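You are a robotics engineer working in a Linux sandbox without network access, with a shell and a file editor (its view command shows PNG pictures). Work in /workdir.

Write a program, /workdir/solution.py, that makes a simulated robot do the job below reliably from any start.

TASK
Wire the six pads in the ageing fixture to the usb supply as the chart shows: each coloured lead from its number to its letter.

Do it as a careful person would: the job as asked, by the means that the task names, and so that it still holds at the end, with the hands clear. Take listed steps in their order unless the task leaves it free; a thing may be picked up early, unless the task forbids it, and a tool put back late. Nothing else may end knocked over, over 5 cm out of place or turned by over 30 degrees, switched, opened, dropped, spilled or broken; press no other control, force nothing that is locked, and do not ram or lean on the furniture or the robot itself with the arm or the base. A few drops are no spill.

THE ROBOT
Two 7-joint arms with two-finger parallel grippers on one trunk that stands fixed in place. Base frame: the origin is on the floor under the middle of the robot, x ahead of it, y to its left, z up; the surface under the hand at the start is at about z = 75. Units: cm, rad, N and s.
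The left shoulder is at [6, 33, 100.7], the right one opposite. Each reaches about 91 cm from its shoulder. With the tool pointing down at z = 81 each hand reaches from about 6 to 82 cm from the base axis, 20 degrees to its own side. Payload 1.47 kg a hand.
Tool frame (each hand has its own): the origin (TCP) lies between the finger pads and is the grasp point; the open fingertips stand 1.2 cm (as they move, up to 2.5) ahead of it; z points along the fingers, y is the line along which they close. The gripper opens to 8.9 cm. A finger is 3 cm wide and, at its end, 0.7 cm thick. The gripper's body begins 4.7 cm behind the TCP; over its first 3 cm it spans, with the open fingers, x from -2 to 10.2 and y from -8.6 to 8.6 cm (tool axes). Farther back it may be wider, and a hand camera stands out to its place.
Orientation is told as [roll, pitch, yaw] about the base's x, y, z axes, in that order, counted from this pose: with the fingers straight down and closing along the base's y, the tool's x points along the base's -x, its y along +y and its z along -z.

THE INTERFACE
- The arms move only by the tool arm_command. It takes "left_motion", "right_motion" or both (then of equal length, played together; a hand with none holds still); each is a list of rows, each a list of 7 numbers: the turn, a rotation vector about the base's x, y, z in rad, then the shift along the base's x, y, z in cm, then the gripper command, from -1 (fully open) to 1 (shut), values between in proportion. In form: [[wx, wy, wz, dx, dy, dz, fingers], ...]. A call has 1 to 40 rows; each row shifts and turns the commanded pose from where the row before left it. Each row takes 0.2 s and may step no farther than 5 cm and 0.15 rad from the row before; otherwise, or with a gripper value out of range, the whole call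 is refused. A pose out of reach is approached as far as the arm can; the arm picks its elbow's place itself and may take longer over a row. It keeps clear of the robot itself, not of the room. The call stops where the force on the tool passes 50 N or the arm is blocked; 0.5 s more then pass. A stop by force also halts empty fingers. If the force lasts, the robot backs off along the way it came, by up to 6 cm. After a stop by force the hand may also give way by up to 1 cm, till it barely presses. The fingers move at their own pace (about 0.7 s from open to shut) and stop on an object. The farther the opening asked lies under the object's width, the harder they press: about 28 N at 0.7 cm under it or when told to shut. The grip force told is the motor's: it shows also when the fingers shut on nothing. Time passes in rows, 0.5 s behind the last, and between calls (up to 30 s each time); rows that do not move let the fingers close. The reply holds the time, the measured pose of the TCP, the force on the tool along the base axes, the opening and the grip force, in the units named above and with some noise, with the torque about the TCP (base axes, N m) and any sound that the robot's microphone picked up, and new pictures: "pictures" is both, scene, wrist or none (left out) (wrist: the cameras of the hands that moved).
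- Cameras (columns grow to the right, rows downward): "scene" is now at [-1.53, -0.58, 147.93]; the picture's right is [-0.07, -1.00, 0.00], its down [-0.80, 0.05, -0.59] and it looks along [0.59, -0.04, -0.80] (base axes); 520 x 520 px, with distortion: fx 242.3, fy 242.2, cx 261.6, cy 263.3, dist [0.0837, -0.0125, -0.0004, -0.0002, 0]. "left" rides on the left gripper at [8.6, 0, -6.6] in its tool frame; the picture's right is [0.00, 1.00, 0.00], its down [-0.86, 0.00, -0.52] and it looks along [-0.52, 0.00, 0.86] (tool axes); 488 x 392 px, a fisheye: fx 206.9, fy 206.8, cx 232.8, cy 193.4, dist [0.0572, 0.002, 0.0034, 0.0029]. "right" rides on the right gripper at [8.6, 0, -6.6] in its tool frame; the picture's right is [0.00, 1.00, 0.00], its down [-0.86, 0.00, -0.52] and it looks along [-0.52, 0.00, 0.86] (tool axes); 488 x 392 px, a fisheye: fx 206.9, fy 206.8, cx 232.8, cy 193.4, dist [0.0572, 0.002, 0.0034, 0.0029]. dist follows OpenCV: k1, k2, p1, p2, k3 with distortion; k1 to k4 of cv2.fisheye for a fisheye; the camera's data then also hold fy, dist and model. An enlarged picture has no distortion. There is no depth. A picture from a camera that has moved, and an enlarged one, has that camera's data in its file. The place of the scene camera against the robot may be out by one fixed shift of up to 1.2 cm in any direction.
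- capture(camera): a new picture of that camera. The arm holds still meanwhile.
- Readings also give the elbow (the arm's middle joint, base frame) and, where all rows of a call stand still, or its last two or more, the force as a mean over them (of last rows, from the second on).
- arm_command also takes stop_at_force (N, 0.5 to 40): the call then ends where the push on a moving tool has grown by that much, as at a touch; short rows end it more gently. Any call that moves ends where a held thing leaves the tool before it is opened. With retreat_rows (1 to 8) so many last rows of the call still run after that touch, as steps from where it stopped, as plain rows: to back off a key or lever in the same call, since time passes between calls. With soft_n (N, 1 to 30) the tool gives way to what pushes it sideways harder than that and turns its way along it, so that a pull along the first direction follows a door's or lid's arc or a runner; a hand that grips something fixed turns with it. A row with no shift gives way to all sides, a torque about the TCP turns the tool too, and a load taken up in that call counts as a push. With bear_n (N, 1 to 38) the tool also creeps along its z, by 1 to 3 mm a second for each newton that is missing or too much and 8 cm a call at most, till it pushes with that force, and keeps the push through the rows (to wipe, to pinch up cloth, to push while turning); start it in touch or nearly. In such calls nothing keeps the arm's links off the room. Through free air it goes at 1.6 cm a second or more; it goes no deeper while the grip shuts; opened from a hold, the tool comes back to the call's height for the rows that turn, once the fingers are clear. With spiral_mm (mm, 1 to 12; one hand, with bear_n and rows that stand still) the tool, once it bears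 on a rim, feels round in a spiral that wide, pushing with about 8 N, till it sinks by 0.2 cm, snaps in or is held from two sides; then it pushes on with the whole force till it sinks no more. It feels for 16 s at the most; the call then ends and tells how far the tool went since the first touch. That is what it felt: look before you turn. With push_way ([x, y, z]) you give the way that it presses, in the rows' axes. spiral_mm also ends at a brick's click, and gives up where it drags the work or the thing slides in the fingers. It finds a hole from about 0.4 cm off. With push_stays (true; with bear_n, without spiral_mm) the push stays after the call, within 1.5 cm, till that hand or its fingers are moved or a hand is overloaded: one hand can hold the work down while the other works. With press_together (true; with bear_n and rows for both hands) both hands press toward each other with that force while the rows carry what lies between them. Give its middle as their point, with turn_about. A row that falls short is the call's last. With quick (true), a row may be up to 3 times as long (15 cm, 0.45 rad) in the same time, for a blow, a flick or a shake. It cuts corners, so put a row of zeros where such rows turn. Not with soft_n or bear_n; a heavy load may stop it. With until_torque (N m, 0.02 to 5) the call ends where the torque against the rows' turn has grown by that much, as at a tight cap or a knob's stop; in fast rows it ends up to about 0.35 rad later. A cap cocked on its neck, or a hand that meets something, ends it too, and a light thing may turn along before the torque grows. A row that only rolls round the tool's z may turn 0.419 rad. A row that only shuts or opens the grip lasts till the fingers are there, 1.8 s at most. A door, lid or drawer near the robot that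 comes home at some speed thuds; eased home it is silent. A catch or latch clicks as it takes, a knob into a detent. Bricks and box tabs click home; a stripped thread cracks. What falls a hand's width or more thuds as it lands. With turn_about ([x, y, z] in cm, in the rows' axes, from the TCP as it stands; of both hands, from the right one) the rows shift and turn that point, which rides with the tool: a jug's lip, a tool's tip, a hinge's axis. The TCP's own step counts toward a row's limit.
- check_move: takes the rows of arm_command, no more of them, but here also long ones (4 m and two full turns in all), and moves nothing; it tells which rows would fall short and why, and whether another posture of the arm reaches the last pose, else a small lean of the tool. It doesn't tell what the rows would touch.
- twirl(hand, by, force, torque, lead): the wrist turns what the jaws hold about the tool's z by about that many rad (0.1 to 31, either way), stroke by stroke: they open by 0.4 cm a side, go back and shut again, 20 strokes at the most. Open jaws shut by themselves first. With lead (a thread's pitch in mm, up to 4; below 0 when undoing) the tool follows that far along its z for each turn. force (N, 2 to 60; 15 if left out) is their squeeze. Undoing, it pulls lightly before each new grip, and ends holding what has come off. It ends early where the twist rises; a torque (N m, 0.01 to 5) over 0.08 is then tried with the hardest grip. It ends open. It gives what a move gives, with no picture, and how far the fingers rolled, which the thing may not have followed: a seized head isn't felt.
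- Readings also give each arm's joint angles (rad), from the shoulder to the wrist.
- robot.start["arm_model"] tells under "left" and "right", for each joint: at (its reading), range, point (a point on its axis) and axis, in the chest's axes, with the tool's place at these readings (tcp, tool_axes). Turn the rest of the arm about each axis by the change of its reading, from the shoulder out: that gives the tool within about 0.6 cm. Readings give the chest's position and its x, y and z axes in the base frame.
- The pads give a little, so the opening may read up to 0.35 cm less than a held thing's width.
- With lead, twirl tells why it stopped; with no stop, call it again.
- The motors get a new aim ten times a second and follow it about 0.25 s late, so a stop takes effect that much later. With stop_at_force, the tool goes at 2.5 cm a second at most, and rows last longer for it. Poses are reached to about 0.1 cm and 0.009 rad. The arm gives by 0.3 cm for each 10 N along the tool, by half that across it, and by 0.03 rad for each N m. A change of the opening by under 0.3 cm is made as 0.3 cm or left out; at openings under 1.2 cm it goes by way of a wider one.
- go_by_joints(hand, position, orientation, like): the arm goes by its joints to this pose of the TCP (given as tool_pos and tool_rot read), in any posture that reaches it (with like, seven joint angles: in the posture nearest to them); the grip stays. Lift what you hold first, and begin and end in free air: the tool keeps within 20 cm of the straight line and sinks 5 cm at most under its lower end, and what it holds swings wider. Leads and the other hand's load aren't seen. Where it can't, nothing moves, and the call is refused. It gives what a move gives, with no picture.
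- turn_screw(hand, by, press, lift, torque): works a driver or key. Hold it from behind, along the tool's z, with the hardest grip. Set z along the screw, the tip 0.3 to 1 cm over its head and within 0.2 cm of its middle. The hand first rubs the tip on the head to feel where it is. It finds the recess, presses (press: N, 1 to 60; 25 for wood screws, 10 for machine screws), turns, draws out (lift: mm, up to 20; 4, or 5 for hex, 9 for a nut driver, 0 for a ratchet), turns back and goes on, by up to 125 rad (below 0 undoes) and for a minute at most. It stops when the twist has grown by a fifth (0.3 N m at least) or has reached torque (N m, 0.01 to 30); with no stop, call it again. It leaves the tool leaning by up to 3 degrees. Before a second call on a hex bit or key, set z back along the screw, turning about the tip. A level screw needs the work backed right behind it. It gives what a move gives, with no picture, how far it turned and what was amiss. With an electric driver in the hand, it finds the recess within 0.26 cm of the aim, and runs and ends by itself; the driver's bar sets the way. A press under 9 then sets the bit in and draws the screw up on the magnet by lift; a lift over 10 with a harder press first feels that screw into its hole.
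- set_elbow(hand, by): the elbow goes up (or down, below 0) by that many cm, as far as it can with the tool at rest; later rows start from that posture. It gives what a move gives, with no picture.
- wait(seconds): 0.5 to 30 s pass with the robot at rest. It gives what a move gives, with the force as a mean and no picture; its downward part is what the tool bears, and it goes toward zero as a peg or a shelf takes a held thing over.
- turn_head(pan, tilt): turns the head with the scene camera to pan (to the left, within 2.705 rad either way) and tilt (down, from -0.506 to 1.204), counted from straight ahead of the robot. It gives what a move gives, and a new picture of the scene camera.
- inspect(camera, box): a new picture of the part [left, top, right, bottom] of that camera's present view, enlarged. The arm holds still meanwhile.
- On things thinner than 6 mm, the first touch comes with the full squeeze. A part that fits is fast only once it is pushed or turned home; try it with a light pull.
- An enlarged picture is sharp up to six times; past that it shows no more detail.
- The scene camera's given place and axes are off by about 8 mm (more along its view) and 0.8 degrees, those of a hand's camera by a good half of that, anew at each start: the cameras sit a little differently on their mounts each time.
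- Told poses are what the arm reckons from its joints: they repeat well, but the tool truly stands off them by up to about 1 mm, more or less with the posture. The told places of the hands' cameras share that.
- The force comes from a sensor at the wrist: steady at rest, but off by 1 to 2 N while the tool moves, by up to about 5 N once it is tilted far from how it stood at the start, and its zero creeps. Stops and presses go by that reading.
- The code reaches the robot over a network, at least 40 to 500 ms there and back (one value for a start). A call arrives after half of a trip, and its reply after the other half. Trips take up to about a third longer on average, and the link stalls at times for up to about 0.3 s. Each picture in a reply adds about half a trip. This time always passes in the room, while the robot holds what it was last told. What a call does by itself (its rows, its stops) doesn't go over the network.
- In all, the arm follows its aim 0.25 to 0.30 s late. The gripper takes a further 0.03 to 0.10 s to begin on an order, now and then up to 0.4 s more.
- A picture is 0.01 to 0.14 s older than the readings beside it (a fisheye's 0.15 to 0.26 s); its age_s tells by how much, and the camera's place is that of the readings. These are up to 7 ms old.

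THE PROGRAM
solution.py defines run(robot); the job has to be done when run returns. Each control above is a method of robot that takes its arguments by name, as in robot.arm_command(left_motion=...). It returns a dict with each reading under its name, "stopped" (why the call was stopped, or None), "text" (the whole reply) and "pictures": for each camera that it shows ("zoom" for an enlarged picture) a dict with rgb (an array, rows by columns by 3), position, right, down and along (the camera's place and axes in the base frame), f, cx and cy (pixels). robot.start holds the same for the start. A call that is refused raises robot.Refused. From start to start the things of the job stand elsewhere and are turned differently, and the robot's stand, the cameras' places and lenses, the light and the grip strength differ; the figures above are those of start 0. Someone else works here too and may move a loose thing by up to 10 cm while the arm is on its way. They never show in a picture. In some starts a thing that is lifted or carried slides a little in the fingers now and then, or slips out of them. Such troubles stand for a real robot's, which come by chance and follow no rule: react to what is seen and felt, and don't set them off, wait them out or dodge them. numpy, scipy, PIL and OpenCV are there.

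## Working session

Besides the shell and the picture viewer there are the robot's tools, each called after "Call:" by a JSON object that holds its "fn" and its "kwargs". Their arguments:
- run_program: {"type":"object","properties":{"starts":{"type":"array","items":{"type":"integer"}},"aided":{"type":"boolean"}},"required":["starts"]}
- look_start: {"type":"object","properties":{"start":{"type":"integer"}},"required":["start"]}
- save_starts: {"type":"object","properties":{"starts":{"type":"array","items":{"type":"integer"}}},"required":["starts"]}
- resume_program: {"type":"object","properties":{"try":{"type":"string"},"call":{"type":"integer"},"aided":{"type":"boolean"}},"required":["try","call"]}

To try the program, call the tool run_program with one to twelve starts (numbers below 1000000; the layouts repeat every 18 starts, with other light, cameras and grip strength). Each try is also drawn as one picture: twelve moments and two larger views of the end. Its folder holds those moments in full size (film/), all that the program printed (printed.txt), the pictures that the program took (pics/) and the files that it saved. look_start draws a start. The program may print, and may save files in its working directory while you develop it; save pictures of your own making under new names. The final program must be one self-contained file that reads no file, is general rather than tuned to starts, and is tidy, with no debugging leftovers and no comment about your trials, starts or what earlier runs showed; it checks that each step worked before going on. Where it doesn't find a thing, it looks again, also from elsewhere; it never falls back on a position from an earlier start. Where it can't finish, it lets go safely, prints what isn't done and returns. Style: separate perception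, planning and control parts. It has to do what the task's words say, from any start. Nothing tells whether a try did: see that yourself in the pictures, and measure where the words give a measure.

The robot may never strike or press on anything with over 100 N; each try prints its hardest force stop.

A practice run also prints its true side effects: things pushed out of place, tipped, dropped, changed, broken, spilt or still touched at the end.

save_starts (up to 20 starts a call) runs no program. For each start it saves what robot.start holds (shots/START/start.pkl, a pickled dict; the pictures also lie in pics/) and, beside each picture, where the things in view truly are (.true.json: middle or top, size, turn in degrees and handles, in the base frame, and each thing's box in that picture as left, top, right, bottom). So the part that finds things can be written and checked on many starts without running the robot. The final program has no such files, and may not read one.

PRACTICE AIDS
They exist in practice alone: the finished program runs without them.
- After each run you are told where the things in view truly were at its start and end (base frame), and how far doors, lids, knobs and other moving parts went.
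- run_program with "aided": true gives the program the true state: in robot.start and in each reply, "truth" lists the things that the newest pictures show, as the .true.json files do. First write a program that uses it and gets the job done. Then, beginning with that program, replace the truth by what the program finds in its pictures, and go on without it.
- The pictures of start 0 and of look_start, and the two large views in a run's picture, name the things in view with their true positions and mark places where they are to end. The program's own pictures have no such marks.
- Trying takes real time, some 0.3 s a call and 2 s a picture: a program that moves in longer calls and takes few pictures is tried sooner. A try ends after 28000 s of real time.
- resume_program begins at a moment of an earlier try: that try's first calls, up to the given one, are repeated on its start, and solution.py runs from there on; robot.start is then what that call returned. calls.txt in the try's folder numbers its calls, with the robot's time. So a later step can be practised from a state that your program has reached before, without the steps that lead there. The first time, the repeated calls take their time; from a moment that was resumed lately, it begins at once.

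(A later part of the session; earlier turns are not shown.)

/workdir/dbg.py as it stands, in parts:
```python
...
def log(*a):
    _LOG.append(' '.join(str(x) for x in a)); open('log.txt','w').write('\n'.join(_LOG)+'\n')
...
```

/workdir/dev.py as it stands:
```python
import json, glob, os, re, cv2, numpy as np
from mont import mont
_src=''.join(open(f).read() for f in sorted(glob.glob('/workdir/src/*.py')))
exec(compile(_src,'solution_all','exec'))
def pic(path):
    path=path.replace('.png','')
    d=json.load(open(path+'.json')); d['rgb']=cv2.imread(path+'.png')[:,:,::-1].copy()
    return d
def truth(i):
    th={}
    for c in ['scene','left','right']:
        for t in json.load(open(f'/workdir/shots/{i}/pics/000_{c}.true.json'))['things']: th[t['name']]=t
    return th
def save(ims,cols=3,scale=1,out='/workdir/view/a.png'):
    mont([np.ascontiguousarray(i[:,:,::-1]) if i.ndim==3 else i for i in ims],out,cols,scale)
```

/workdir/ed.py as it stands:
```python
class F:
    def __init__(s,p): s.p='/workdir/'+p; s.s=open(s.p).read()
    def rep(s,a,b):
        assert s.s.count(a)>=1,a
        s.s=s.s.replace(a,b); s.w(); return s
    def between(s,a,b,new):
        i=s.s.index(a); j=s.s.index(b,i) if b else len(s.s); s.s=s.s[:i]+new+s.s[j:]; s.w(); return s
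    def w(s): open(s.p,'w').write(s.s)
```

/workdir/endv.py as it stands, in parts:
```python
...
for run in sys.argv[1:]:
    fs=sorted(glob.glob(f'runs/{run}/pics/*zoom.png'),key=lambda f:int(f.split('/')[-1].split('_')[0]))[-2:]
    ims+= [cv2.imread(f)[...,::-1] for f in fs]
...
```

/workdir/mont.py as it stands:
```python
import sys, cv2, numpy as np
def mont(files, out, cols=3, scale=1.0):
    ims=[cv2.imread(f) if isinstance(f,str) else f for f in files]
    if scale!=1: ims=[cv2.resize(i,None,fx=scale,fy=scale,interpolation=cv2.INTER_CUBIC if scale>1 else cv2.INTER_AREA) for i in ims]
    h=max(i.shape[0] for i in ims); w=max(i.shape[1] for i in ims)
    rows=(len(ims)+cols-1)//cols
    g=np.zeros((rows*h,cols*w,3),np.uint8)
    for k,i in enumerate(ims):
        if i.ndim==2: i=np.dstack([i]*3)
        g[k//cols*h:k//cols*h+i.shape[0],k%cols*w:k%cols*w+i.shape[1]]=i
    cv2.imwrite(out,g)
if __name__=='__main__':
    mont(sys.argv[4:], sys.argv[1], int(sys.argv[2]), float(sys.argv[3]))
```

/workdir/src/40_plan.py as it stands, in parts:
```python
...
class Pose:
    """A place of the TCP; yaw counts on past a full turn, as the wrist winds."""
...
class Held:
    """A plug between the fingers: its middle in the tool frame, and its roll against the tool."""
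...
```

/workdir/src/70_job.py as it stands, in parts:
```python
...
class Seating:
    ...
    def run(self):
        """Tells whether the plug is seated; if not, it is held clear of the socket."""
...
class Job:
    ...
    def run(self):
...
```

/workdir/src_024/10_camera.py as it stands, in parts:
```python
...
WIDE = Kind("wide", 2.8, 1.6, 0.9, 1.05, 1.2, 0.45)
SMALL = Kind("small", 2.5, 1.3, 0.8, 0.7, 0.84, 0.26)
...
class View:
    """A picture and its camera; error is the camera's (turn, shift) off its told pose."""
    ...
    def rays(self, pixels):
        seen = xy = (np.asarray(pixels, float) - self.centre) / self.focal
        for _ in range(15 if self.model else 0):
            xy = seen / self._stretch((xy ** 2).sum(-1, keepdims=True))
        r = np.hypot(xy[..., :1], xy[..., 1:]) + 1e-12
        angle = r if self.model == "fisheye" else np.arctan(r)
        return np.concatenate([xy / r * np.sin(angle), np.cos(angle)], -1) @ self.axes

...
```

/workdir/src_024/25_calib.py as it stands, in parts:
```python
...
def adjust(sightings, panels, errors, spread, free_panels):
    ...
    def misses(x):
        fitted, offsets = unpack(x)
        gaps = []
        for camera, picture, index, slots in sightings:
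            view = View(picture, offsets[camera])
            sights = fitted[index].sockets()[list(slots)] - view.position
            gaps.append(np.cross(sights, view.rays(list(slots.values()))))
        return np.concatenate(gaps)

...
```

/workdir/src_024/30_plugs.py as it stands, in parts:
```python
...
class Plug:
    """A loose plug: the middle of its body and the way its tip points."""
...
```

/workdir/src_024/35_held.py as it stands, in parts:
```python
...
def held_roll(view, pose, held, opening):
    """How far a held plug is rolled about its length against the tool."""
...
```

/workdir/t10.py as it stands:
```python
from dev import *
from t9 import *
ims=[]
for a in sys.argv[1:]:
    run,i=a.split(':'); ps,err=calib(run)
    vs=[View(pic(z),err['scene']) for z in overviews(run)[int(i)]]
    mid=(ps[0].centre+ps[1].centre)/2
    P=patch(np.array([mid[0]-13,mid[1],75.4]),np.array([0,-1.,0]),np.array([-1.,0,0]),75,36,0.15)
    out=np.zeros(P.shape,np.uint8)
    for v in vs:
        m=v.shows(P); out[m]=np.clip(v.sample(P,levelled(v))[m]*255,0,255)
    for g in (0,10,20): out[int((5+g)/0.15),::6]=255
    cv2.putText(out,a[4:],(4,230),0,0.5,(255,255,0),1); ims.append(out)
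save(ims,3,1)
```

```bash
cd /workdir && python3 - <<'E'
from ed import F
F('src/25_calib.py').rep('view.rays(list(slots.values()))','view.rays(np.reshape(list(slots.values()), (-1, 2)))')
E
./build.sh dbg.py; python3 -c "import solution"
```

```text
(no output)
```

Call:
{"fn": "run_program", "kwargs": {"starts": [36,38,40,42,46,51,37,44,49,52,53,50]}}

```text
start 36: the program ran to its end; ended at 843 s after 432 calls; force stops 0; side effects: none; picture: runs/028_start36/film.png
truly, at the start (base frame, cm): red test lead middle [50.3, 7.9, 75.2]; wide red plug middle [52.2, -7.4, 75.4], turned -168.0 degrees; small red plug middle [56.3, -6.5, 75.4], turned -168.0 degrees; yellow test lead middle [35.1, -20.0, 75.2]; wide yellow plug middle [37.8, -4.8, 75.4], turned -18.0 degrees; small yellow plug middle [41.8, -6.1, 75.4], turned -18.0 degrees; blue test lead middle [57.2, -34.3, 75.2]; wide blue plug middle [54.6, -19.9, 75.4], turned 18.0 degrees; small blue plug middle [58.6, -18.5, 75.4], turned 18.0 degrees; white test lead middle [53.9, 22.0, 75.2]; wide white plug middle [54.0, 6.5, 75.4], turned -172.0 degrees; small white plug middle [58.2, 7.1, 75.4], turned -172.0 degrees; black test lead middle [37.7, 21.1, 75.2]; wide black plug middle [39.7, 5.7, 75.4], turned -165.0 degrees; small black plug middle [43.8, 6.8, 75.4], turned -165.0 degrees; orange test lead middle [40.1, -28.9, 75.2]
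truly, at the end (base frame, cm): red test lead middle [54.9, 4.2, 78.0]; wide red plug middle [62.1, 21.8, 79.2], turned -89.0 degrees; small red plug middle [62.1, -15.7, 79.2], turned -90.0 degrees; yellow test lead middle [51.3, 0.2, 77.5]; wide yellow plug middle [62.1, 17.3, 79.2], turned -90.0 degrees; small yellow plug middle [62.1, -11.2, 79.2], turned -90.0 degrees; blue test lead middle [55.4, -8.0, 76.6]; wide blue plug middle [62.1, 12.8, 79.2], turned -89.0 degrees; small blue plug middle [62.1, -24.7, 79.2], turned -90.0 degrees; white test lead middle [56.3, -1.5, 77.1]; wide white plug middle [62.1, 8.2, 79.2], turned -90.0 degrees; small white plug middle [62.1, -20.2, 79.2], turned -91.0 degrees; black test lead middle [50.9, -14.7, 77.2]; wide black plug middle [62.1, 3.8, 79.2], turned -90.0 degrees; small black plug middle [62.1, -33.7, 79.2], turned -90.0 degrees; orange test lead middle [51.9, -17.5, 76.4]
seated 12 actions 14 probes 12 pops 0

start 38: the program ran to its end; ended at 1129 s after 558 calls; force stops 0; side effects: none; picture: runs/028_start38/film.png
truly, at the start (base frame, cm): red test lead middle [52.7, 21.9, 75.4]; wide red plug middle [45.5, 7.9, 75.4], turned 160.0 degrees; small red plug middle [49.6, 7.1, 75.4], turned 160.0 degrees; yellow test lead middle [41.6, -23.8, 75.2]; wide yellow plug middle [39.0, -8.5, 75.4], turned 2.0 degrees; small yellow plug middle [43.2, -8.4, 75.4], turned 2.0 degrees; blue test lead middle [56.3, -26.4, 75.2]; wide blue plug middle [56.2, -10.6, 75.4], turned -23.0 degrees; small blue plug middle [60.1, -12.2, 75.4], turned -23.0 degrees; white test lead middle [56.2, 18.2, 75.2]; wide white plug middle [55.7, 3.1, 75.4], turned 178.0 degrees; small white plug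 middle [59.9, 2.9, 75.4], turned -173.0 degrees; black test lead middle [40.8, 23.5, 75.2]; wide black plug middle [35.6, 8.9, 75.4], turned 168.0 degrees; small black plug middle [39.7, 8.1, 75.4], turned 168.0 degrees; orange test lead middle [50.8, -32.4, 75.2]
truly, at the end (base frame, cm): red test lead middle [56.1, -0.4, 78.4]; wide red plug middle [62.1, 16.8, 79.2], turned -90.0 degrees; small red plug middle [62.1, -20.7, 79.2], turned 90.0 degrees; yellow test lead middle [53.8, -6.9, 77.1]; wide yellow plug middle [62.1, 12.3, 79.2], turned -89.0 degrees; small yellow plug middle [62.1, -16.2, 79.2], turned -90.0 degrees; blue test lead middle [55.3, -11.5, 76.8]; wide blue plug middle [62.1, 7.8, 79.2], turned -90.0 degrees; small blue plug middle [62.1, -29.7, 79.2], turned -90.0 degrees; white test lead middle [56.5, -9.2, 76.4]; wide white plug middle [62.1, 3.2, 79.2], turned -88.0 degrees; small white plug middle [62.1, -25.2, 79.2], turned -90.0 degrees; black test lead middle [50.9, -19.9, 76.8]; wide black plug middle [62.1, -1.2, 79.3], turned -90.0 degrees; small black plug middle [62.1, -38.7, 79.2], turned 90.0 degrees; orange test lead middle [52.1, -17.8, 78.5]
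seated 12 actions 20 probes 12 pops 0

start 40: the program ran to its end; ended at 1076 s after 495 calls; force stops 0; side effects: none; picture: runs/028_start40/film.png
truly, at the start (base frame, cm): red test lead middle [40.9, 29.9, 75.2]; wide red plug middle [37.8, 14.8, 75.4], turned 176.0 degrees; small red plug middle [42.0, 14.5, 75.4], turned 176.0 degrees; yellow test lead middle [36.9, -33.7, 75.2]; wide yellow plug middle [26.8, -22.0, 75.4], turned 33.0 degrees; small yellow plug middle [30.4, -19.7, 75.4], turned 33.0 degrees; blue test lead middle [48.1, -34.9, 75.2]; wide blue plug middle [43.8, -20.0, 75.4], turned 8.0 degrees; small blue plug middle [48.0, -19.4, 75.4], turned 8.0 degrees; white test lead middle [48.1, 28.4, 75.2]; wide white plug middle [46.0, 14.1, 75.4], turned 161.0 degrees; small white plug middle [50.0, 12.7, 75.4], turned 161.0 degrees; black test lead middle [32.8, 16.4, 75.2]; wide black plug middle [29.2, 1.3, 75.4], turned 174.0 degrees; small black plug middle [33.4, 0.9, 75.4], turned 174.0 degrees; orange test lead middle [45.4, -27.1, 75.3]
truly, at the end (base frame, cm): red test lead middle [46.7, 5.1, 77.5]; wide red plug middle [52.1, 21.8, 79.2], turned -90.0 degrees; small red plug middle [52.1, -15.7, 79.2], turned 90.0 degrees; yellow test lead middle [38.8, 2.5, 76.6]; wide yellow plug middle [52.1, 17.3, 79.2], turned -90.0 degrees; small yellow plug middle [52.1, -11.2, 79.2], turned -90.0 degrees; blue test lead middle [46.5, -7.9, 77.3]; wide blue plug middle [52.1, 12.8, 79.2], turned -90.0 degrees; small blue plug middle [52.1, -24.7, 79.2], turned -90.0 degrees; white test lead middle [48.2, -4.8, 76.7]; wide white plug middle [52.1, 8.3, 79.2], turned -90.0 degrees; small white plug middle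 [52.1, -20.3, 79.2], turned -89.0 degrees; black test lead middle [41.1, -15.0, 77.1]; wide black plug middle [52.1, 3.8, 79.2], turned -90.0 degrees; small black plug middle [52.1, -33.7, 79.2], turned 90.0 degrees; orange test lead middle [46.6, -17.4, 76.7]
seated 12 actions 17 probes 14 pops 0

start 42: the program ran to its end; ended at 1166 s after 557 calls; force stops 0; side effects: none; picture: runs/028_start42/film.png
truly, at the start (base frame, cm): red test lead middle [37.2, 34.8, 75.2]; wide red plug middle [39.4, 19.6, 75.4], turned -173.0 degrees; small red plug middle [43.3, 20.7, 75.4], turned -164.0 degrees; yellow test lead middle [36.2, -11.2, 75.2]; wide yellow plug middle [32.6, 2.5, 75.4], turned 28.0 degrees; small yellow plug middle [36.3, 4.5, 75.4], turned 28.0 degrees; blue test lead middle [52.6, -13.3, 75.2]; wide blue plug middle [50.9, 1.4, 75.4], turned 13.0 degrees; small blue plug middle [55.0, 2.3, 75.4], turned 13.0 degrees; white test lead middle [51.7, 26.5, 75.2]; wide white plug middle [50.1, 11.1, 75.4], turned -178.0 degrees; small white plug middle [54.3, 11.2, 75.4], turned -178.0 degrees; black test lead middle [34.4, 29.1, 75.3]; wide black plug middle [30.9, 13.8, 75.4], turned 174.0 degrees; small black plug middle [34.8, 13.8, 75.4], turned 178.0 degrees; orange test lead middle [40.9, -19.2, 75.2]
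truly, at the end (base frame, cm): red test lead middle [46.5, 12.5, 76.9]; wide red plug middle [57.1, 31.7, 79.2], turned -90.0 degrees; small red plug middle [57.1, -5.8, 79.2], turned 90.0 degrees; yellow test lead middle [43.6, 12.3, 76.7]; wide yellow plug middle [57.1, 27.3, 79.3], turned -90.0 degrees; small yellow plug middle [57.1, -1.2, 79.1], turned -90.0 degrees; blue test lead middle [45.9, 4.9, 76.6]; wide blue plug middle [57.1, 22.8, 79.2], turned -90.0 degrees; small blue plug middle [57.1, -14.7, 79.2], turned -92.0 degrees; white test lead middle [52.2, 3.9, 76.5]; wide white plug middle [57.1, 18.3, 79.2], turned -90.0 degrees; small white plug middle [57.1, -10.3, 79.2], turned -90.0 degrees; black test lead middle [47.7, -6.0, 76.8]; wide black plug middle [57.1, 13.8, 79.2], turned -89.0 degrees; small black plug middle [57.1, -23.7, 79.2], turned 90.0 degrees; orange test lead middle [47.1, -9.0, 76.4]
seated 12 actions 20 probes 17 pops 1

start 46: the program ran to its end; ended at 1329 s after 656 calls; force stops 0; side effects: none; picture: runs/028_start46/film.png
truly, at the start (base frame, cm): red test lead middle [44.6, 13.8, 75.2]; wide red plug middle [45.1, -1.4, 75.4], turned -172.0 degrees; small red plug middle [49.3, -1.1, 75.4], turned -172.0 degrees; yellow test lead middle [32.5, -25.5, 75.0]; wide yellow plug middle [35.4, -10.4, 75.4], turned -19.0 degrees; small yellow plug middle [39.4, -11.6, 75.4], turned -19.0 degrees; blue test lead middle [57.8, -19.0, 75.2]; wide blue plug middle [55.8, -4.6, 75.4], turned 16.0 degrees; small blue plug middle [59.8, -3.4, 75.4], turned 16.0 degrees; white test lead middle [56.0, 28.5, 75.2]; wide white plug middle [54.6, 13.1, 75.4], turned -177.0 degrees; small white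 plug middle [58.8, 13.3, 75.4], turned -177.0 degrees; black test lead middle [36.7, 22.0, 75.2]; wide black plug middle [35.9, 6.3, 75.4], turned 175.0 degrees; small black plug middle [40.0, 7.2, 75.4], turned -177.0 degrees; orange test lead middle [33.7, -15.4, 75.0]
truly, at the end (base frame, cm): red test lead middle [58.2, 7.3, 79.7]; wide red plug middle [62.1, 26.8, 79.2], turned -90.0 degrees; small red plug middle [62.1, -10.8, 79.2], turned -90.0 degrees; yellow test lead middle [48.9, 8.0, 76.6]; wide yellow plug middle [62.1, 22.3, 79.2], turned -90.0 degrees; small yellow plug middle [62.1, -6.2, 79.2], turned -90.0 degrees; blue test lead middle [58.4, -1.5, 78.9]; wide blue plug middle [62.1, 17.8, 79.3], turned -90.0 degrees; small blue plug middle [62.1, -19.8, 79.2], turned -90.0 degrees; white test lead middle [55.5, 0.9, 76.4]; wide white plug middle [62.1, 13.3, 79.2], turned -90.0 degrees; small white plug middle [62.1, -15.2, 79.2], turned -90.0 degrees; black test lead middle [51.1, -11.9, 76.9]; wide black plug middle [62.1, 8.8, 79.1], turned -90.0 degrees; small black plug middle [62.1, -28.7, 79.2], turned 90.0 degrees; orange test lead middle [49.5, -10.8, 76.7]
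seated 12 actions 24 probes 15 pops 1

start 51: the program ran to its end; ended at 1030 s after 456 calls; force stops 0; side effects: none; picture: runs/028_start51/film.png
truly, at the start (base frame, cm): red test lead middle [50.3, 8.5, 75.3]; wide red plug middle [43.5, -5.1, 75.4], turned 161.0 degrees; small red plug middle [47.4, -6.5, 75.4], turned 161.0 degrees; yellow test lead middle [41.0, -22.9, 75.2]; wide yellow plug middle [34.9, -8.6, 75.4], turned 16.0 degrees; small yellow plug middle [39.0, -7.6, 75.4], turned 16.0 degrees; blue test lead middle [54.1, -33.0, 75.2]; wide blue plug middle [50.9, -17.9, 75.4], turned 4.0 degrees; small blue plug middle [55.1, -17.6, 75.4], turned 4.0 degrees; white test lead middle [44.5, 22.2, 75.2]; wide white plug middle [49.5, 7.5, 75.4], turned -153.0 degrees; small white plug middle [53.3, 9.4, 75.4], turned -153.0 degrees; black test lead middle [31.5, 26.6, 75.2]; wide black plug middle [31.1, 11.1, 75.4], turned -174.0 degrees; small black plug middle [35.3, 11.5, 75.4], turned -174.0 degrees; orange test lead middle [39.6, -34.1, 75.3]
truly, at the end (base frame, cm): red test lead middle [52.6, 3.2, 76.4]; wide red plug middle [57.1, 21.8, 79.2], turned -90.0 degrees; small red plug middle [57.1, -15.8, 79.2], turned -90.0 degrees; yellow test lead middle [43.8, 1.8, 76.6]; wide yellow plug middle [57.1, 17.3, 79.2], turned -90.0 degrees; small yellow plug middle [57.1, -11.2, 79.2], turned -90.0 degrees; blue test lead middle [49.2, -7.8, 76.6]; wide blue plug middle [57.1, 12.8, 79.2], turned -90.0 degrees; small blue plug middle [57.1, -24.8, 79.2], turned -90.0 degrees; white test lead middle [47.5, -4.4, 76.4]; wide white plug middle [57.1, 8.3, 79.2], turned -89.0 degrees; small white plug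 middle [57.1, -20.3, 79.2], turned -90.0 degrees; black test lead middle [45.9, -14.5, 77.1]; wide black plug middle [57.1, 3.8, 79.2], turned -90.0 degrees; small black plug middle [57.1, -33.7, 79.2], turned 90.0 degrees; orange test lead middle [48.2, -17.9, 76.6]
seated 12 actions 16 probes 12 pops 0

start 37: the program ran to its end; ended at 1427 s after 651 calls; force stops 0; side effects: none; picture: runs/028_start37/film.png
truly, at the start (base frame, cm): red test lead middle [54.8, 1.9, 75.3]; wide red plug middle [52.6, -13.7, 75.4], turned -179.0 degrees; small red plug middle [56.9, -13.2, 75.4], turned 179.0 degrees; yellow test lead middle [39.3, -34.4, 75.2]; wide yellow plug middle [36.4, -19.2, 75.4], turned 3.0 degrees; small yellow plug middle [40.6, -18.9, 75.4], turned 3.0 degrees; blue test lead middle [55.3, -35.9, 75.3]; wide blue plug middle [55.9, -20.3, 75.4], turned -11.0 degrees; small blue plug middle [60.2, -21.3, 75.4], turned -11.0 degrees; white test lead middle [58.4, 9.2, 75.3]; wide white plug middle [54.7, -5.8, 75.4], turned 171.0 degrees; small white plug middle [58.9, -6.3, 75.4], turned 175.0 degrees; black test lead middle [54.1, 6.3, 75.4]; wide black plug middle [42.7, -5.3, 75.4], turned 144.0 degrees; small black plug middle [47.4, -6.8, 75.5], turned 140.0 degrees; orange test lead middle [53.3, -43.1, 75.3]
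truly, at the end (base frame, cm): red test lead middle [56.5, -7.2, 77.9]; wide red plug middle [62.1, 11.8, 79.2], turned 91.0 degrees; small red plug middle [62.1, -25.6, 79.2], turned -95.0 degrees; yellow test lead middle [53.2, -10.8, 77.4]; wide yellow plug middle [62.1, 7.3, 79.2], turned -90.0 degrees; small yellow plug middle [62.1, -21.2, 79.2], turned -90.0 degrees; blue test lead middle [54.2, -17.8, 77.0]; wide blue plug middle [62.1, 2.8, 79.2], turned -89.0 degrees; small blue plug middle [62.1, -34.7, 79.2], turned -90.0 degrees; white test lead middle [57.7, -12.1, 76.9]; wide white plug middle [62.1, -1.7, 79.3], turned -89.0 degrees; small white plug middle [62.1, -30.2, 79.2], turned -91.0 degrees; black test lead middle [55.6, -20.8, 78.3]; wide black plug middle [62.1, -6.2, 79.2], turned -90.0 degrees; small black plug middle [62.1, -43.7, 79.2], turned -91.0 degrees; orange test lead middle [57.4, -27.5, 76.5]
seated 12 actions 23 probes 15 pops 1

start 44: the program ran to its end; ended at 1084 s after 565 calls; force stops 0; side effects: none; picture: runs/028_start44/film.png
truly, at the start (base frame, cm): red test lead middle [54.3, 18.0, 75.3]; wide red plug middle [51.0, 3.4, 75.4], turned 169.0 degrees; small red plug middle [55.1, 2.5, 75.4], turned 169.0 degrees; yellow test lead middle [28.2, -18.6, 74.9]; wide yellow plug middle [32.6, -3.8, 75.4], turned -24.0 degrees; small yellow plug middle [36.5, -5.5, 75.4], turned -24.0 degrees; blue test lead middle [54.9, -24.9, 75.2]; wide blue plug middle [49.5, -10.4, 75.4], turned 12.0 degrees; small blue plug middle [53.6, -9.5, 75.4], turned 12.0 degrees; white test lead middle [49.2, 34.3, 75.2]; wide white plug middle [49.2, 18.8, 75.4], turned -172.0 degrees; small white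 plug middle [53.4, 19.4, 75.4], turned -172.0 degrees; black test lead middle [40.6, 28.4, 75.2]; wide black plug middle [34.7, 14.1, 75.4], turned 166.0 degrees; small black plug middle [38.8, 13.0, 75.4], turned 166.0 degrees; orange test lead middle [45.0, -17.9, 75.2]
truly, at the end (base frame, cm): red test lead middle [52.8, 12.6, 76.4]; wide red plug middle [57.1, 31.8, 79.2], turned -90.0 degrees; small red plug middle [57.1, -5.8, 79.2], turned -90.0 degrees; yellow test lead middle [43.8, 12.7, 76.8]; wide yellow plug middle [57.1, 27.3, 79.2], turned -90.0 degrees; small yellow plug middle [57.1, -1.2, 79.2], turned -90.0 degrees; blue test lead middle [47.1, 1.8, 76.5]; wide blue plug middle [57.1, 22.8, 79.2], turned -90.0 degrees; small blue plug middle [57.1, -14.7, 79.2], turned -92.0 degrees; white test lead middle [44.6, 3.0, 76.6]; wide white plug middle [57.1, 18.3, 79.2], turned -90.0 degrees; small white plug middle [57.1, -10.2, 79.2], turned -90.0 degrees; black test lead middle [46.1, -3.5, 76.9]; wide black plug middle [57.1, 13.8, 79.2], turned -90.0 degrees; small black plug middle [57.1, -23.7, 79.2], turned 90.0 degrees; orange test lead middle [47.3, -4.7, 76.6]
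seated 12 actions 21 probes 16 pops 0

start 49: the program ran to its end; ended at 1013 s after 447 calls; force stops 0; side effects: none; picture: runs/028_start49/film.png
truly, at the start (base frame, cm): red test lead middle [48.7, 16.1, 75.2]; wide red plug middle [49.8, 0.6, 75.4], turned -168.0 degrees; small red plug middle [53.9, 1.5, 75.4], turned -168.0 degrees; yellow test lead middle [36.5, -41.5, 73.9]; wide yellow plug middle [42.1, -27.3, 75.5], turned -30.0 degrees; small yellow plug middle [45.7, -29.4, 75.4], turned -30.0 degrees; blue test lead middle [63.9, -43.4, 75.3]; wide blue plug middle [59.3, -29.2, 75.4], turned 17.0 degrees; small blue plug middle [63.3, -27.9, 75.4], turned 17.0 degrees; white test lead middle [60.4, 2.5, 75.2]; wide white plug middle [60.2, -13.3, 75.4], turned -157.0 degrees; small white plug middle [64.1, -11.7, 75.4], turned -157.0 degrees; black test lead middle [46.4, 3.1, 75.2]; wide black plug middle [46.0, -11.1, 75.4], turned 164.0 degrees; small black plug middle [50.0, -12.3, 75.4], turned 164.0 degrees; orange test lead middle [60.6, -35.4, 75.2]
truly, at the end (base frame, cm): red test lead middle [57.0, -6.6, 76.7]; wide red plug middle [67.1, 11.8, 79.2], turned -90.0 degrees; small red plug middle [67.1, -25.7, 79.2], turned 90.0 degrees; yellow test lead middle [54.3, -8.2, 77.4]; wide yellow plug middle [67.0, 7.3, 79.2], turned -90.0 degrees; small yellow plug middle [67.1, -21.2, 79.2], turned -90.0 degrees; blue test lead middle [59.0, -18.4, 76.7]; wide blue plug middle [67.0, 2.6, 79.2], turned -84.0 degrees; small blue plug middle [67.1, -34.7, 79.2], turned -90.0 degrees; white test lead middle [62.8, -11.4, 76.6]; wide white plug middle [67.1, -1.8, 79.2], turned -89.0 degrees; small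 white plug middle [67.1, -30.2, 79.2], turned -90.0 degrees; black test lead middle [58.6, -24.8, 76.6]; wide black plug middle [67.1, -6.3, 79.2], turned -89.0 degrees; small black plug middle [67.1, -43.7, 79.2], turned -90.0 degrees; orange test lead middle [64.5, -28.7, 78.1]
seated 12 actions 14 probes 14 pops 0

start 52: the program ran to its end; ended at 1453 s after 744 calls; force stops 0; side effects: none; picture: runs/028_start52/film.png
truly, at the start (base frame, cm): red test lead middle [56.7, -0.1, 75.2]; wide red plug middle [60.3, -13.2, 75.4], turned 178.0 degrees; small red plug middle [64.5, -13.4, 75.4], turned 178.0 degrees; yellow test lead middle [47.2, -23.6, 75.3]; wide yellow plug middle [46.6, -9.1, 75.4], turned 13.0 degrees; small yellow plug middle [50.7, -8.1, 75.4], turned 13.0 degrees; blue test lead middle [64.3, -37.9, 75.2]; wide blue plug middle [58.7, -23.5, 75.4], turned 13.0 degrees; small blue plug middle [62.8, -22.5, 75.4], turned 13.0 degrees; white test lead middle [60.2, 11.8, 75.2]; wide white plug middle [59.8, -3.7, 75.4], turned -174.0 degrees; small white plug middle [63.9, -3.2, 75.4], turned -174.0 degrees; black test lead middle [44.6, 15.8, 75.2]; wide black plug middle [45.1, 0.3, 75.4], turned -170.0 degrees; small black plug middle [49.3, 1.0, 75.4], turned -170.0 degrees; orange test lead middle [44.4, -31.4, 75.2]
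truly, at the end (base frame, cm): red test lead middle [60.1, -2.5, 76.4]; wide red plug middle [67.0, 16.7, 79.1], turned -88.0 degrees; small red plug middle [67.1, -20.7, 79.2], turned -90.0 degrees; yellow test lead middle [57.2, -3.8, 76.6]; wide yellow plug middle [67.1, 12.3, 79.2], turned -90.0 degrees; small yellow plug middle [67.1, -16.2, 79.2], turned -91.0 degrees; blue test lead middle [59.4, -11.3, 76.2]; wide blue plug middle [67.0, 7.8, 79.2], turned -90.0 degrees; small blue plug middle [67.1, -29.7, 79.2], turned -91.0 degrees; white test lead middle [57.2, -10.2, 77.1]; wide white plug middle [67.1, 3.3, 79.2], turned -90.0 degrees; small white plug middle [67.1, -25.2, 79.3], turned -91.0 degrees; black test lead middle [56.0, -19.6, 76.9]; wide black plug middle [67.1, -1.2, 79.2], turned -90.0 degrees; small black plug middle [67.1, -38.7, 79.2], turned 90.0 degrees; orange test lead middle [60.6, -18.9, 77.1]
seated 12 actions 31 probes 15 pops 0

start 53: the program ran to its end; ended at 1173 s after 595 calls; force stops 0; side effects: none; picture: runs/028_start53/film.png
truly, at the start (base frame, cm): red test lead middle [34.8, 26.9, 75.3]; wide red plug middle [41.6, 12.9, 75.4], turned -146.0 degrees; small red plug middle [45.3, 15.6, 75.5], turned -148.0 degrees; yellow test lead middle [40.6, -25.5, 75.4]; wide yellow plug middle [32.1, -13.0, 75.4], turned 19.0 degrees; small yellow plug middle [34.5, -11.1, 75.4], turned 25.0 degrees; blue test lead middle [54.3, -24.2, 75.2]; wide blue plug middle [49.4, -9.5, 75.4], turned 10.0 degrees; small blue plug middle [53.6, -8.7, 75.4], turned 10.0 degrees; white test lead middle [53.8, 20.0, 75.2]; wide white plug middle [50.4, 4.8, 75.4], turned 175.0 degrees; small white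 plug middle [54.5, 4.5, 75.4], turned 175.0 degrees; black test lead middle [41.9, 27.6, 75.3]; wide black plug middle [32.3, 15.6, 75.5], turned 150.0 degrees; small black plug middle [36.2, 13.0, 75.5], turned 149.0 degrees; orange test lead middle [40.9, -15.8, 75.2]
truly, at the end (base frame, cm): red test lead middle [48.2, 5.5, 76.8]; wide red plug middle [57.1, 26.7, 79.2], turned -89.0 degrees; small red plug middle [57.1, -10.8, 79.2], turned -89.0 degrees; yellow test lead middle [43.8, 7.6, 76.7]; wide yellow plug middle [57.1, 22.3, 79.2], turned -90.0 degrees; small yellow plug middle [57.1, -6.2, 79.2], turned -90.0 degrees; blue test lead middle [49.9, -2.1, 76.9]; wide blue plug middle [57.1, 17.8, 79.2], turned -89.0 degrees; small blue plug middle [57.1, -19.7, 79.2], turned -90.0 degrees; white test lead middle [51.9, 1.2, 76.6]; wide white plug middle [57.1, 13.3, 79.2], turned -91.0 degrees; small white plug middle [57.1, -15.2, 79.2], turned -90.0 degrees; black test lead middle [48.4, -9.8, 76.6]; wide black plug middle [57.1, 8.8, 79.2], turned -90.0 degrees; small black plug middle [57.1, -28.7, 79.2], turned -91.0 degrees; orange test lead middle [50.1, -10.8, 77.0]
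seated 12 actions 23 probes 12 pops 0

start 50: the program ran to its end; ended at 2213 s after 1092 calls; force stops 1, the hardest at 50 N; side effects: none; picture: runs/028_start50/film.png
truly, at the start (base frame, cm): red test lead middle [46.3, 24.2, 75.2]; wide red plug middle [45.4, 8.8, 75.4], turned -175.0 degrees; small red plug middle [49.6, 9.1, 75.4], turned -175.0 degrees; yellow test lead middle [41.2, -25.9, 75.2]; wide yellow plug middle [42.6, -10.9, 75.4], turned -7.0 degrees; small yellow plug middle [46.8, -11.4, 75.4], turned -7.0 degrees; blue test lead middle [49.9, -39.4, 75.3]; wide blue plug middle [54.8, -24.9, 75.4], turned -23.0 degrees; small blue plug middle [58.6, -26.5, 75.4], turned -27.0 degrees; white test lead middle [53.8, 12.6, 75.2]; wide white plug middle [55.4, -2.8, 75.4], turned -166.0 degrees; small white plug middle [59.5, -1.9, 75.4], turned -166.0 degrees; black test lead middle [38.9, 19.9, 75.2]; wide black plug middle [37.9, 4.4, 75.4], turned -176.0 degrees; small black plug middle [42.1, 4.7, 75.4], turned -176.0 degrees; orange test lead middle [48.4, -33.7, 75.3]
truly, at the end (base frame, cm): red test lead middle [52.5, -2.7, 77.1]; wide red plug middle [62.0, 16.8, 79.2], turned -91.0 degrees; small red plug middle [62.1, -20.7, 79.2], turned 90.0 degrees; yellow test lead middle [53.4, -5.7, 76.3]; wide yellow plug middle [62.1, 12.3, 79.2], turned -90.0 degrees; small yellow plug middle [62.1, -16.2, 79.2], turned -90.0 degrees; blue test lead middle [50.6, -12.2, 77.0]; wide blue plug middle [62.1, 7.8, 79.2], turned -90.0 degrees; small blue plug middle [62.1, -29.6, 79.2], turned -95.0 degrees; white test lead middle [51.3, -13.9, 76.4]; wide white plug middle [62.1, 3.3, 79.2], turned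 -90.0 degrees; small white plug middle [62.1, -25.4, 79.2], turned -86.0 degrees; black test lead middle [38.9, 19.9, 75.2]; wide black plug middle [37.8, 4.4, 75.4], turned -177.0 degrees; small black plug middle [42.1, 4.7, 75.4], turned -176.0 degrees; orange test lead middle [48.2, -13.3, 76.4]
Not done (too many tries were needed). Not plugged in: the black lead's wide plug, the black lead's small plug, the orange lead's small plug
seated 9 actions 46 probes 12 pops 3
```

```bash
cd /workdir && cp -r src src_028; python3 sm.py 028_start50 | sed -E 's/ off-?[0-9.]+//; s/ y-?[0-9]+//; s/L\[[^]]*\]/L/' | cut -c1-150; python3 t10.py 028_start50:{0,4,8,12,16,20,24,28,32,36,40,45}
```

```text
0 42 0+12 wwhite 55,-2 r PULL at(54,3) by(-2,6) => g0.32
1 86 0+12 swhite 59,-1 r SWEEP => swept
2 118 0+12 syellow 46,-11 r  => g1.32 t0.01 p S19 
3 178 1+11 wyellow 42,-10 l  => g1.64 t0.12 p S19 
4 238 2+10 sorange 50,-18 r  => g1.32 t0.08 p S17 
5 300 3+9 worange 46,-18 l  => g1.64 t0.10 p S19 
6 353 4+8 sblue 58,-26 r in-2 lean-0.17 L => dn0.12 g0.0
7 393 4+8 wblue 57,-24 r SWEEP => dn0.70
8 431 4+8 wblue 57,-24 r PULL at(47,-41) by(-9,1) => g0.24
9 480 4+8 swhite 55,-1 r in1 esc3.0  => g1.27 t0.15 p S19 
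10 538 5+7 wwhite 46,1 l  => g1.64 t-0.04 p S19 
11 595 6+6 wblue 56,-28 r MOVE lean-0.09  => g1.68 *roll4 laid(55 -23 0.39)
12 645 6+6 sblue 56,-25 r PULL at(43,-32) by(-6,-10) => g0.24
13 677 6+6 wred 45,8 l  => g1.64 t0.06 p S19 
14 739 7+5 sred 52,7 r  => g1.32 t0.09 p S19 
15 797 8+4 sblue 52,-31 r PULL at(44,-37) by(-3,-8) => g0.24 SNAG[2.6, 2.1, 0.0]
16 825 8+4 wblue 52,-39 r in1 esc3.0  => g1.68 laid(57 8 0.42)
17 897 8+4 wblue 57,8 s1.08 r SWEEP => swept
18 922 8+4 wblue 56,9 l in2 esc3.0 L => g1.68 SNAG[0.1, -0.2, 0.4] laid(53 16 0.12)
19 968 8+4 wblue 53,16 l  => g1.64 t0.15 p S22 [0.00 0.31]
20 1028 9+3 sblue 51,-26 r in2 esc3.0 L => en0.63 dn0.61 g0.0 *search [] *search [] *search [] *search []
21 1112 9+3 sblue 56,-30 s0.00 r PULL at(48,-29) by(-4,8) => g0.36 SNAG[1.8, -1.8, 0.3] *search [] *search [] *search [] *search []
22 1168 9+3 sblue 54,-29 s0.00 r PULL at(46,-26) by(-4,11) => g0.41 !!['pop'] stopped in row 5 (right ha OUT orange small
23 1202 8+4 sorange 53,-28 s1.02E r  => g0.8
24 1222 8+4 sorange 53,-28 s1.03E r MOVE in1 esc3.0  => g0.8 laid(39 -23 0.01) *search ['small orange (38.1 -24.9) -79deg s1.21']
25 1278 8+4 sorange 38,-24 l PASS  => g1.48 h1.48 *roll-16 PASSED0.0 laid(48 -5 0.70)
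26 1359 8+4 sorange 46,-5 r PULL at(44,-8) by(-6,-11) => dn0.19 g0.28
27 1388 8+4 sorange 43,-13 r PULL at(47,-14) by(4,-15) => dn0.15 g0.28 SNAG[1.3, 1.0, 0.1]
28 1412 8+4 sorange 43,-13 l PASS L => ld0.28 dn0.17 g1.53 h1.53 *roll30 PASSED0.8 laid(45 -20 0.95)
29 1506 8+4 sblue 47,-23 r in1 esc3.0  => g1.32 t0.02 p S19  OUT yellow wide *search [] *search [] *search [] *search []
30 1595 8+4 wyellow 66,13 s0.00 l SWEEP => !!['pop'] stopped in row 14 (left ha
31 1609 8+4 wyellow 61,12 s0.64E r SWEEP => swept
32 1641 8+4 wyellow 58,15 l SWEEP => swept
33 1670 8+4 sorange 57,-25 r PULL at(49,-28) by(-13,10) => dn0.31 g0.32 SNAG[3.2, 0.4, -0.2]
34 1699 8+4 sorange 47,-25 l PULL at(42,-18) by(-7,6) => g0.28 !!['pop'] None OUT orange wide
35 1729 7+5 wyellow 56,17 l in-2 L => g1.64 t0.19 p S19 
36 1784 8+4 worange 51,-11 r PULL at(40,-17) by(-2,-20) => g0.28
37 1822 8+4 worange 43,-28 r  => g1.64 t0.16 p S19 
38 1883 9+3 sorange 45,-21 l PASS L => ld0.49 dn0.21 g1.53 h0.88 *roll88 laid(40 -26 0.89)
39 1935 9+3 sorange 41,-22 l PASS L => ld0.55 g1.53 h1.53 *roll-30 PASSED0.84 laid(40 -9 1.32)
40 2021 9+3 sorange 42,-12 l PULL at(39,-10) by(-3,5) => g0.52
41 2041 9+3 sorange 42,-11 l PULL at(39,-10) by(-3,5) => g0.52
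42 2062 9+3 sorange 42,-11 r MOVE in-1 esc2.5 L => en0.55 dn0.47 g0.0
43 2091 9+3 sorange 40,-13 s1.04 r MOVE in-2 esc2.5 L => ld0.25 en1.07 dn0.17 g0.8 laid(38 -18 0.25)
44 2138 9+3 sorange 50,-12 s1.04 r PULL at(53,-14) by(-18,9) => dn0.68 g0.0
45 2158 9+3 sorange 39,-17 s1.08 l PASS esc2.5 L => ld0.32 dn0.16 !![] stopped in row 1 (left hand): t g0.8 SNAG[-3.5, -7.0, 4.5] laid(40 -23 0.29)
```

View /workdir/view/a.png

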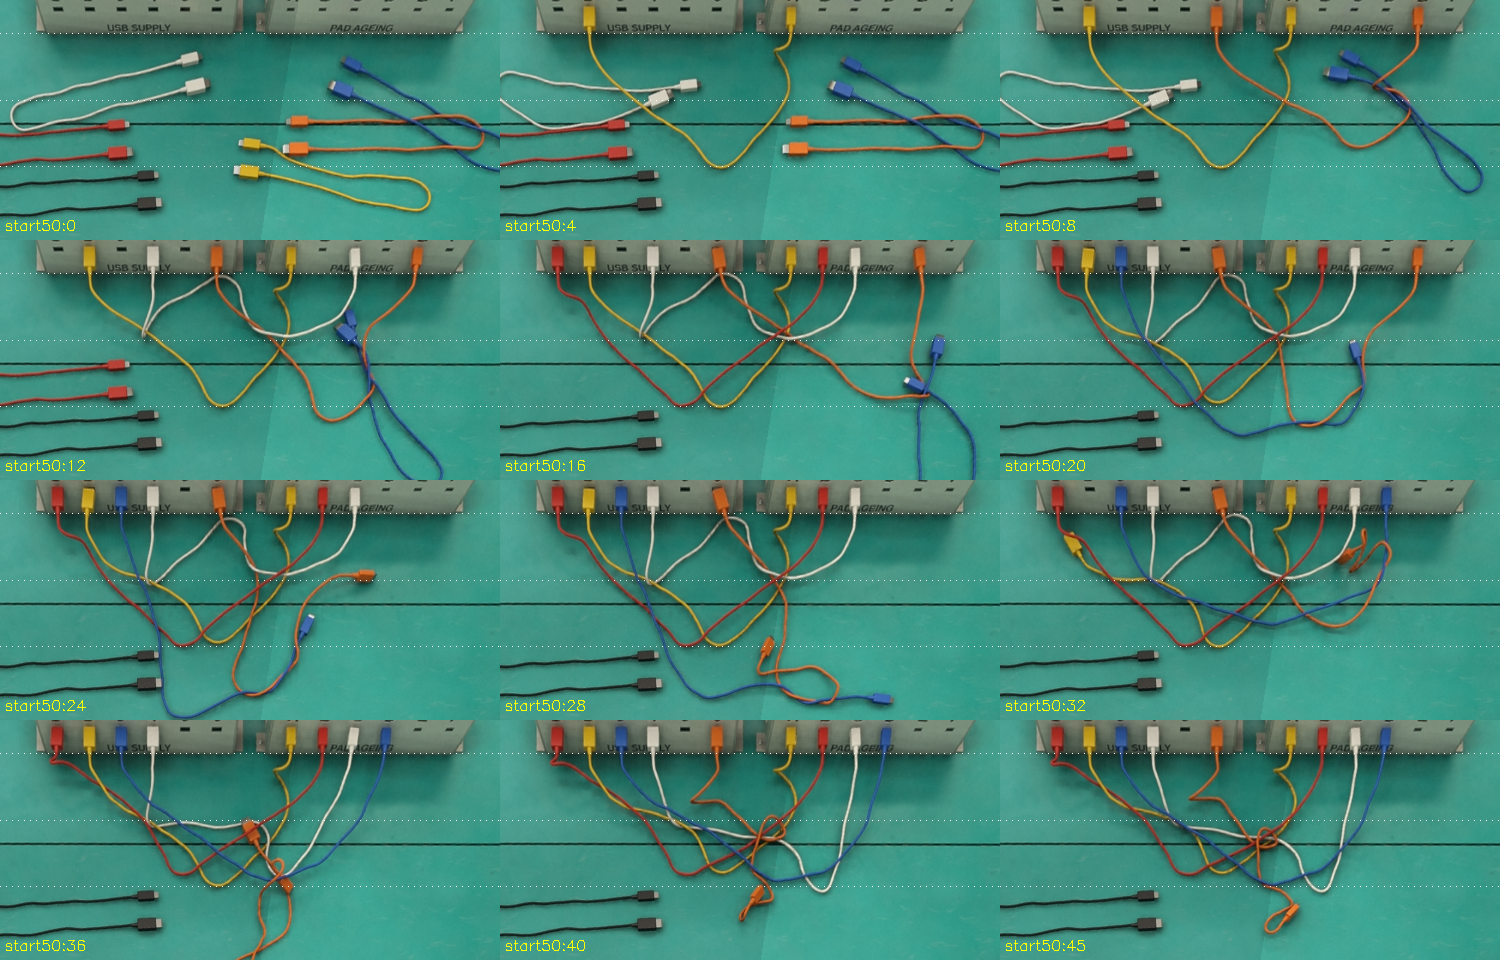

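```bash
cd /workdir && cat > od.py <<'E'
# od.py PREFIX.. : order of leads, actions per lead, pops
import sys,glob,re,collections
rows=[]
for p in sys.argv[1:]:
  for d in glob.glob(f'runs/{p}_start*'):
    try: L=open(d+'/log.txt').read().split('\n')
    except: continue
    n=collections.Counter(); order=[]; cur=None; pops=collections.Counter(); t=0
    for l in L:
        m=re.match(r'(\d+) seated \d+ seen \d+ (\w+) (\w+)',l)
        if m: cur=m.group(3); n[cur]+=1; t=m.group(1)
        if l.startswith('  bear') and 'snap' in l and cur not in order: order.append(cur)
        if l.startswith('  !!') and 'pop' in l: pops[cur]+=1
    s=int(d.split('start')[1]); rows.append((s%18,s,t,' '.join('%s%d%s'%({'black':'K'}.get(c,c[0].upper()),n[c],'!'*pops[c]) for c in order)))
for r in sorted(rows): print(*r)
E
python3 od.py 024 028; cat hv.py | head -30; grep -h -A0 '\*roll' runs/024_start*/log.txt runs/028_start*/log.txt | sort | uniq -c | tr '\n' ' '
```

```text
0 36 786 R2 B4 O2 W2 K2 Y2
1 19 1286 R5 W5! B6 O3 K2 Y2
1 37 1342 R6 B6 W4! Y2 O3 K2
2 38 1028 W4 B4 O3 R2 Y2 K5
3 21 922 O2 W4 R2 B3 K4 Y2
4 40 1004 W4 O2 B4 R3 K2 Y2
5 23 1176 W4 B2 R2 K2 O6 Y2
6 42 1108 W4 O3 B7! K2 R2 Y2
7 25 1062 O2 B2 R2 K2 W10 Y2
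8 26 1632 R4 B4 W16 O3! K4 Y3
8 44 1026 R4 O2 B2 W4 K7 Y2
9 27 816 W4 B2 R2 Y2 O2 K2
10 46 1266 W6 B4 R2 K5 Y3 O4!
11 29 751 W2 B3 R2 O2 K2 Y3
12 30 894 W5 R2 B4 Y2 O3 K3
13 31 1342 B4 W5 O9! K2 R2 Y2
13 49 945 B4 W2 O2 K2 R2 Y2
14 32 1152 Y2 O2 W4 R2 K5 B12
14 50 2158 Y6! O20! W4 R2 B14!
15 51 951 R2 W3 B5 O2 Y2 K2
16 34 1353 B6 R4 Y2 O2 W5 K2
16 52 1387 B3 R5 Y2 O2 K5 W14
17 35 1652 W4 O2 B2 R2 K22! Y2
17 53 1114 W4 O2 B5 R2 K8 Y2
from dev import *
import pickle,sys
def load(a):
    run,i=a.split(':'); d=pickle.load(open(f'runs/{run}/hand{int(i):02d}.pkl','rb'))
    v=d['pose']; d['P']=Pose(v[:3],v[5],v[4],v[3]); d['view']=View(d['picture'],d['error']); d['K']=WIDE if d['kind']=='wide' else SMALL
    return d
if __name__=='__main__':
    ims=[]
    for a in sys.argv[1:]:
        d=load(a); im=d['view'].rgb.copy(); k=d['K']; P=d['P']
        c=d['tip']+[k.length/2+k.tip_length,0,0]
        for p in box_corners(c,(k.length,k.width,k.height)):
            cv2.circle(im,tuple(np.int32(d['view'].project(P.position+P.axes()@p))),3,(255,0,255),-1)
        im=cv2.resize(im[60:-60,110:-110],None,fx=0.93,fy=0.93,interpolation=cv2.INTER_AREA); cv2.putText(im,a[9:],(4,16),0,0.55,(255,255,0),2); ims.append(im)
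    save(ims,6,1)
      2   *roll-16       1   *roll-30       1   *roll-32      11   *roll-4       1   *roll-6       1   *roll16       2   *roll2       1   *roll22       1   *roll24       1   *roll30       8   *roll4       1   *roll42       1   *roll52       2   *roll6       1   *roll8       1   *roll88      35 -- 
```

```bash
cd /workdir && cat > hv2.py <<'E'
# hv2.py FILE.. : in-hand pictures with the fitted model
from dev import *
import pickle,sys,dev
def load(f):
    d=pickle.load(open(f,'rb')); v=d['pose']; d['P']=Pose(v[:3],v[5],v[4],v[3]); d['view']=View(d['picture'],d['error']); K=WIDE if d['kind']=='wide' else SMALL
    d['H']=Held(Plug(d['colour'],K,np.zeros(3),0),d['held'],d['flipped']); return d
if __name__=='__main__':
    ims=[]
    for f in sys.argv[1:]:
        d=load(f); dev.DRAW=D={}
        r=held_roll(d['view'],d['P'],d['H'],d['width'])
        model,(y,x),im,s=D[r]; im=np.ascontiguousarray(im); im2=im.copy()
        im2[y:y+160,x:x+70][np.abs(model).max(-1)>0]=(255,0,255)
        o=max((k for k in D if k*r<0),key=lambda k:D[k][3],default=r)
        out=cv2.resize(np.hstack([im,im2]),None,fx=1.2,fy=1.2)
        cv2.putText(out,f[10:].replace('/hand',':')[4:-6]+' f%d w%.2f'%(d['flipped'],d['width']),(2,12),0,0.42,(255,255,0),1)
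        cv2.putText(out,'%d:%.1f %d:%.1f'%(np.degrees(r),s,np.degrees(o),D[o][3]),(2,246),0,0.42,(255,255,0),1); ims.append(out)
    save(ims,7,1)
E
python3 - <<'E'
import glob,pickle,subprocess
fs=[f for f in sorted(glob.glob('/workdir/runs/02[48]_start*/hand*.pkl')) if (lambda d: abs(d['width']-(1.62 if d['kind']=='wide' else 1.3))>0.11)(pickle.load(open(f,'rb')))]
print(len(fs)); subprocess.run(['python3','hv2.py']+[f[9:] for f in fs],cwd='/workdir')
E
```

```text
10
```

View /workdir/view/a.png

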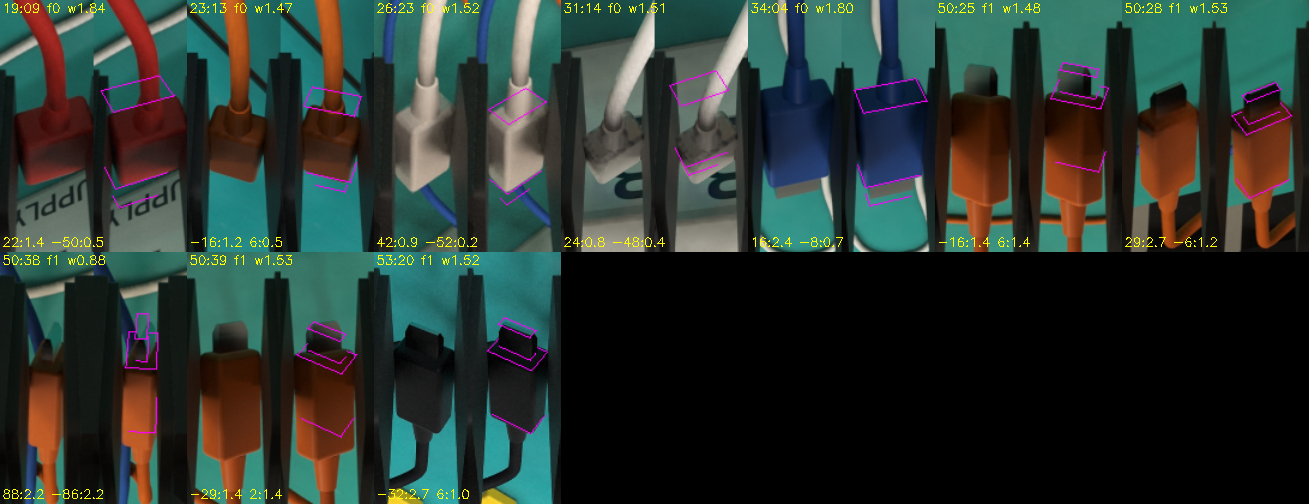

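```bash
cd /workdir && cat > jv.py <<'E'
# jv.py RUN:t0:t1 .. : wrist zooms taken in a time span
import sys,glob,json,re
from dev import *
ims=[]
for a in sys.argv[1:]:
    run,t0,t1=a.split(':'); calls=[l.split() for l in open(f'runs/{run}/calls.txt') if re.match(r'\s*\d+ ',l)]
    ts=[float(c[1]) for c in calls if c[3]=='inspect']
    fs=sorted(glob.glob(f'runs/{run}/pics/*zoom.png'),key=lambda f:int(f.split('/')[-1].split('_')[0]))
    assert len(fs)==len(ts),(len(fs),len(ts))
    for f,t in zip(fs,ts):
        d=pic(f)
        if float(t0)<=t<=float(t1) and d['position'][2]<120:
            im=cv2.resize(d['rgb'],(300,300),interpolation=cv2.INTER_AREA); cv2.putText(im,'%s %.0f'%(run[9:],t),(4,16),0,0.5,(255,255,0),1); ims.append(im)
save(ims,5,1)
E
python3 jv.py 024_start34:320:444 024_start23:915:1020 024_start31:775:878; awk '/^300 seated/,/^444 seated/' runs/024_start34/log.txt | grep -E 'bear|touch|probe' | cut -c1-110 | head -14
```

```text
  touch 0.28 True
  probe 0 0 [-0.28 -0.04  0.  ]
  bear 12 [ 0.26 -0.03  0.03] [-8.3 -0.1  0.4] [-0.09  0.22  0.04] 1.76 ['']
  bear 15 [ 0.28 -0.04  0.03] [-14.3   0.8   0.6] [-0.09  0.34  0.13] 1.76 ['']
  bear 17 [ 0.29 -0.03  0.01] [-18.3   0.7   0.4] [-0.11  0.45  0.17] 1.76 ['']
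  bear 19 [ 0.29 -0.03  0.01] [-18.3  -0.1   0.2] [-0.15  0.46  0.16] 1.76 ['']
  bear 20 [ 0.29 -0.03  0.01] [-20.1   0.1  -0.4] [-0.17  0.5   0.17] 1.76 ['']
  bear 20 [ 0.3  -0.02  0.04] [-20.2   0.5   0.4] [-0.25  0.46  0.15] 1.76 ['']
  bear 21 [ 0.38 -0.03  0.02] [-21.3  -0.2  -0.7] [-0.32  0.61  0.16] 1.76 ['']
  bear 22 [ 0.55 -0.04  0.1 ] [-21.3  -0.5  -0.7] [-0.3   0.54  0.06] 1.76 ['']
  bear 24 [ 0.55 -0.04  0.1 ] [-24.    0.3   0.4] [-0.3   0.57  0.1 ] 1.76 ['']
  touch 0.04 True
  probe 0 0.24 [-0.32 -0.01  0.23]
  bear 12 [ 0.25 -0.07  0.22] [-6.4 -1.  -1. ] [-0.11  0.21  0.01] 1.72 ['']
```

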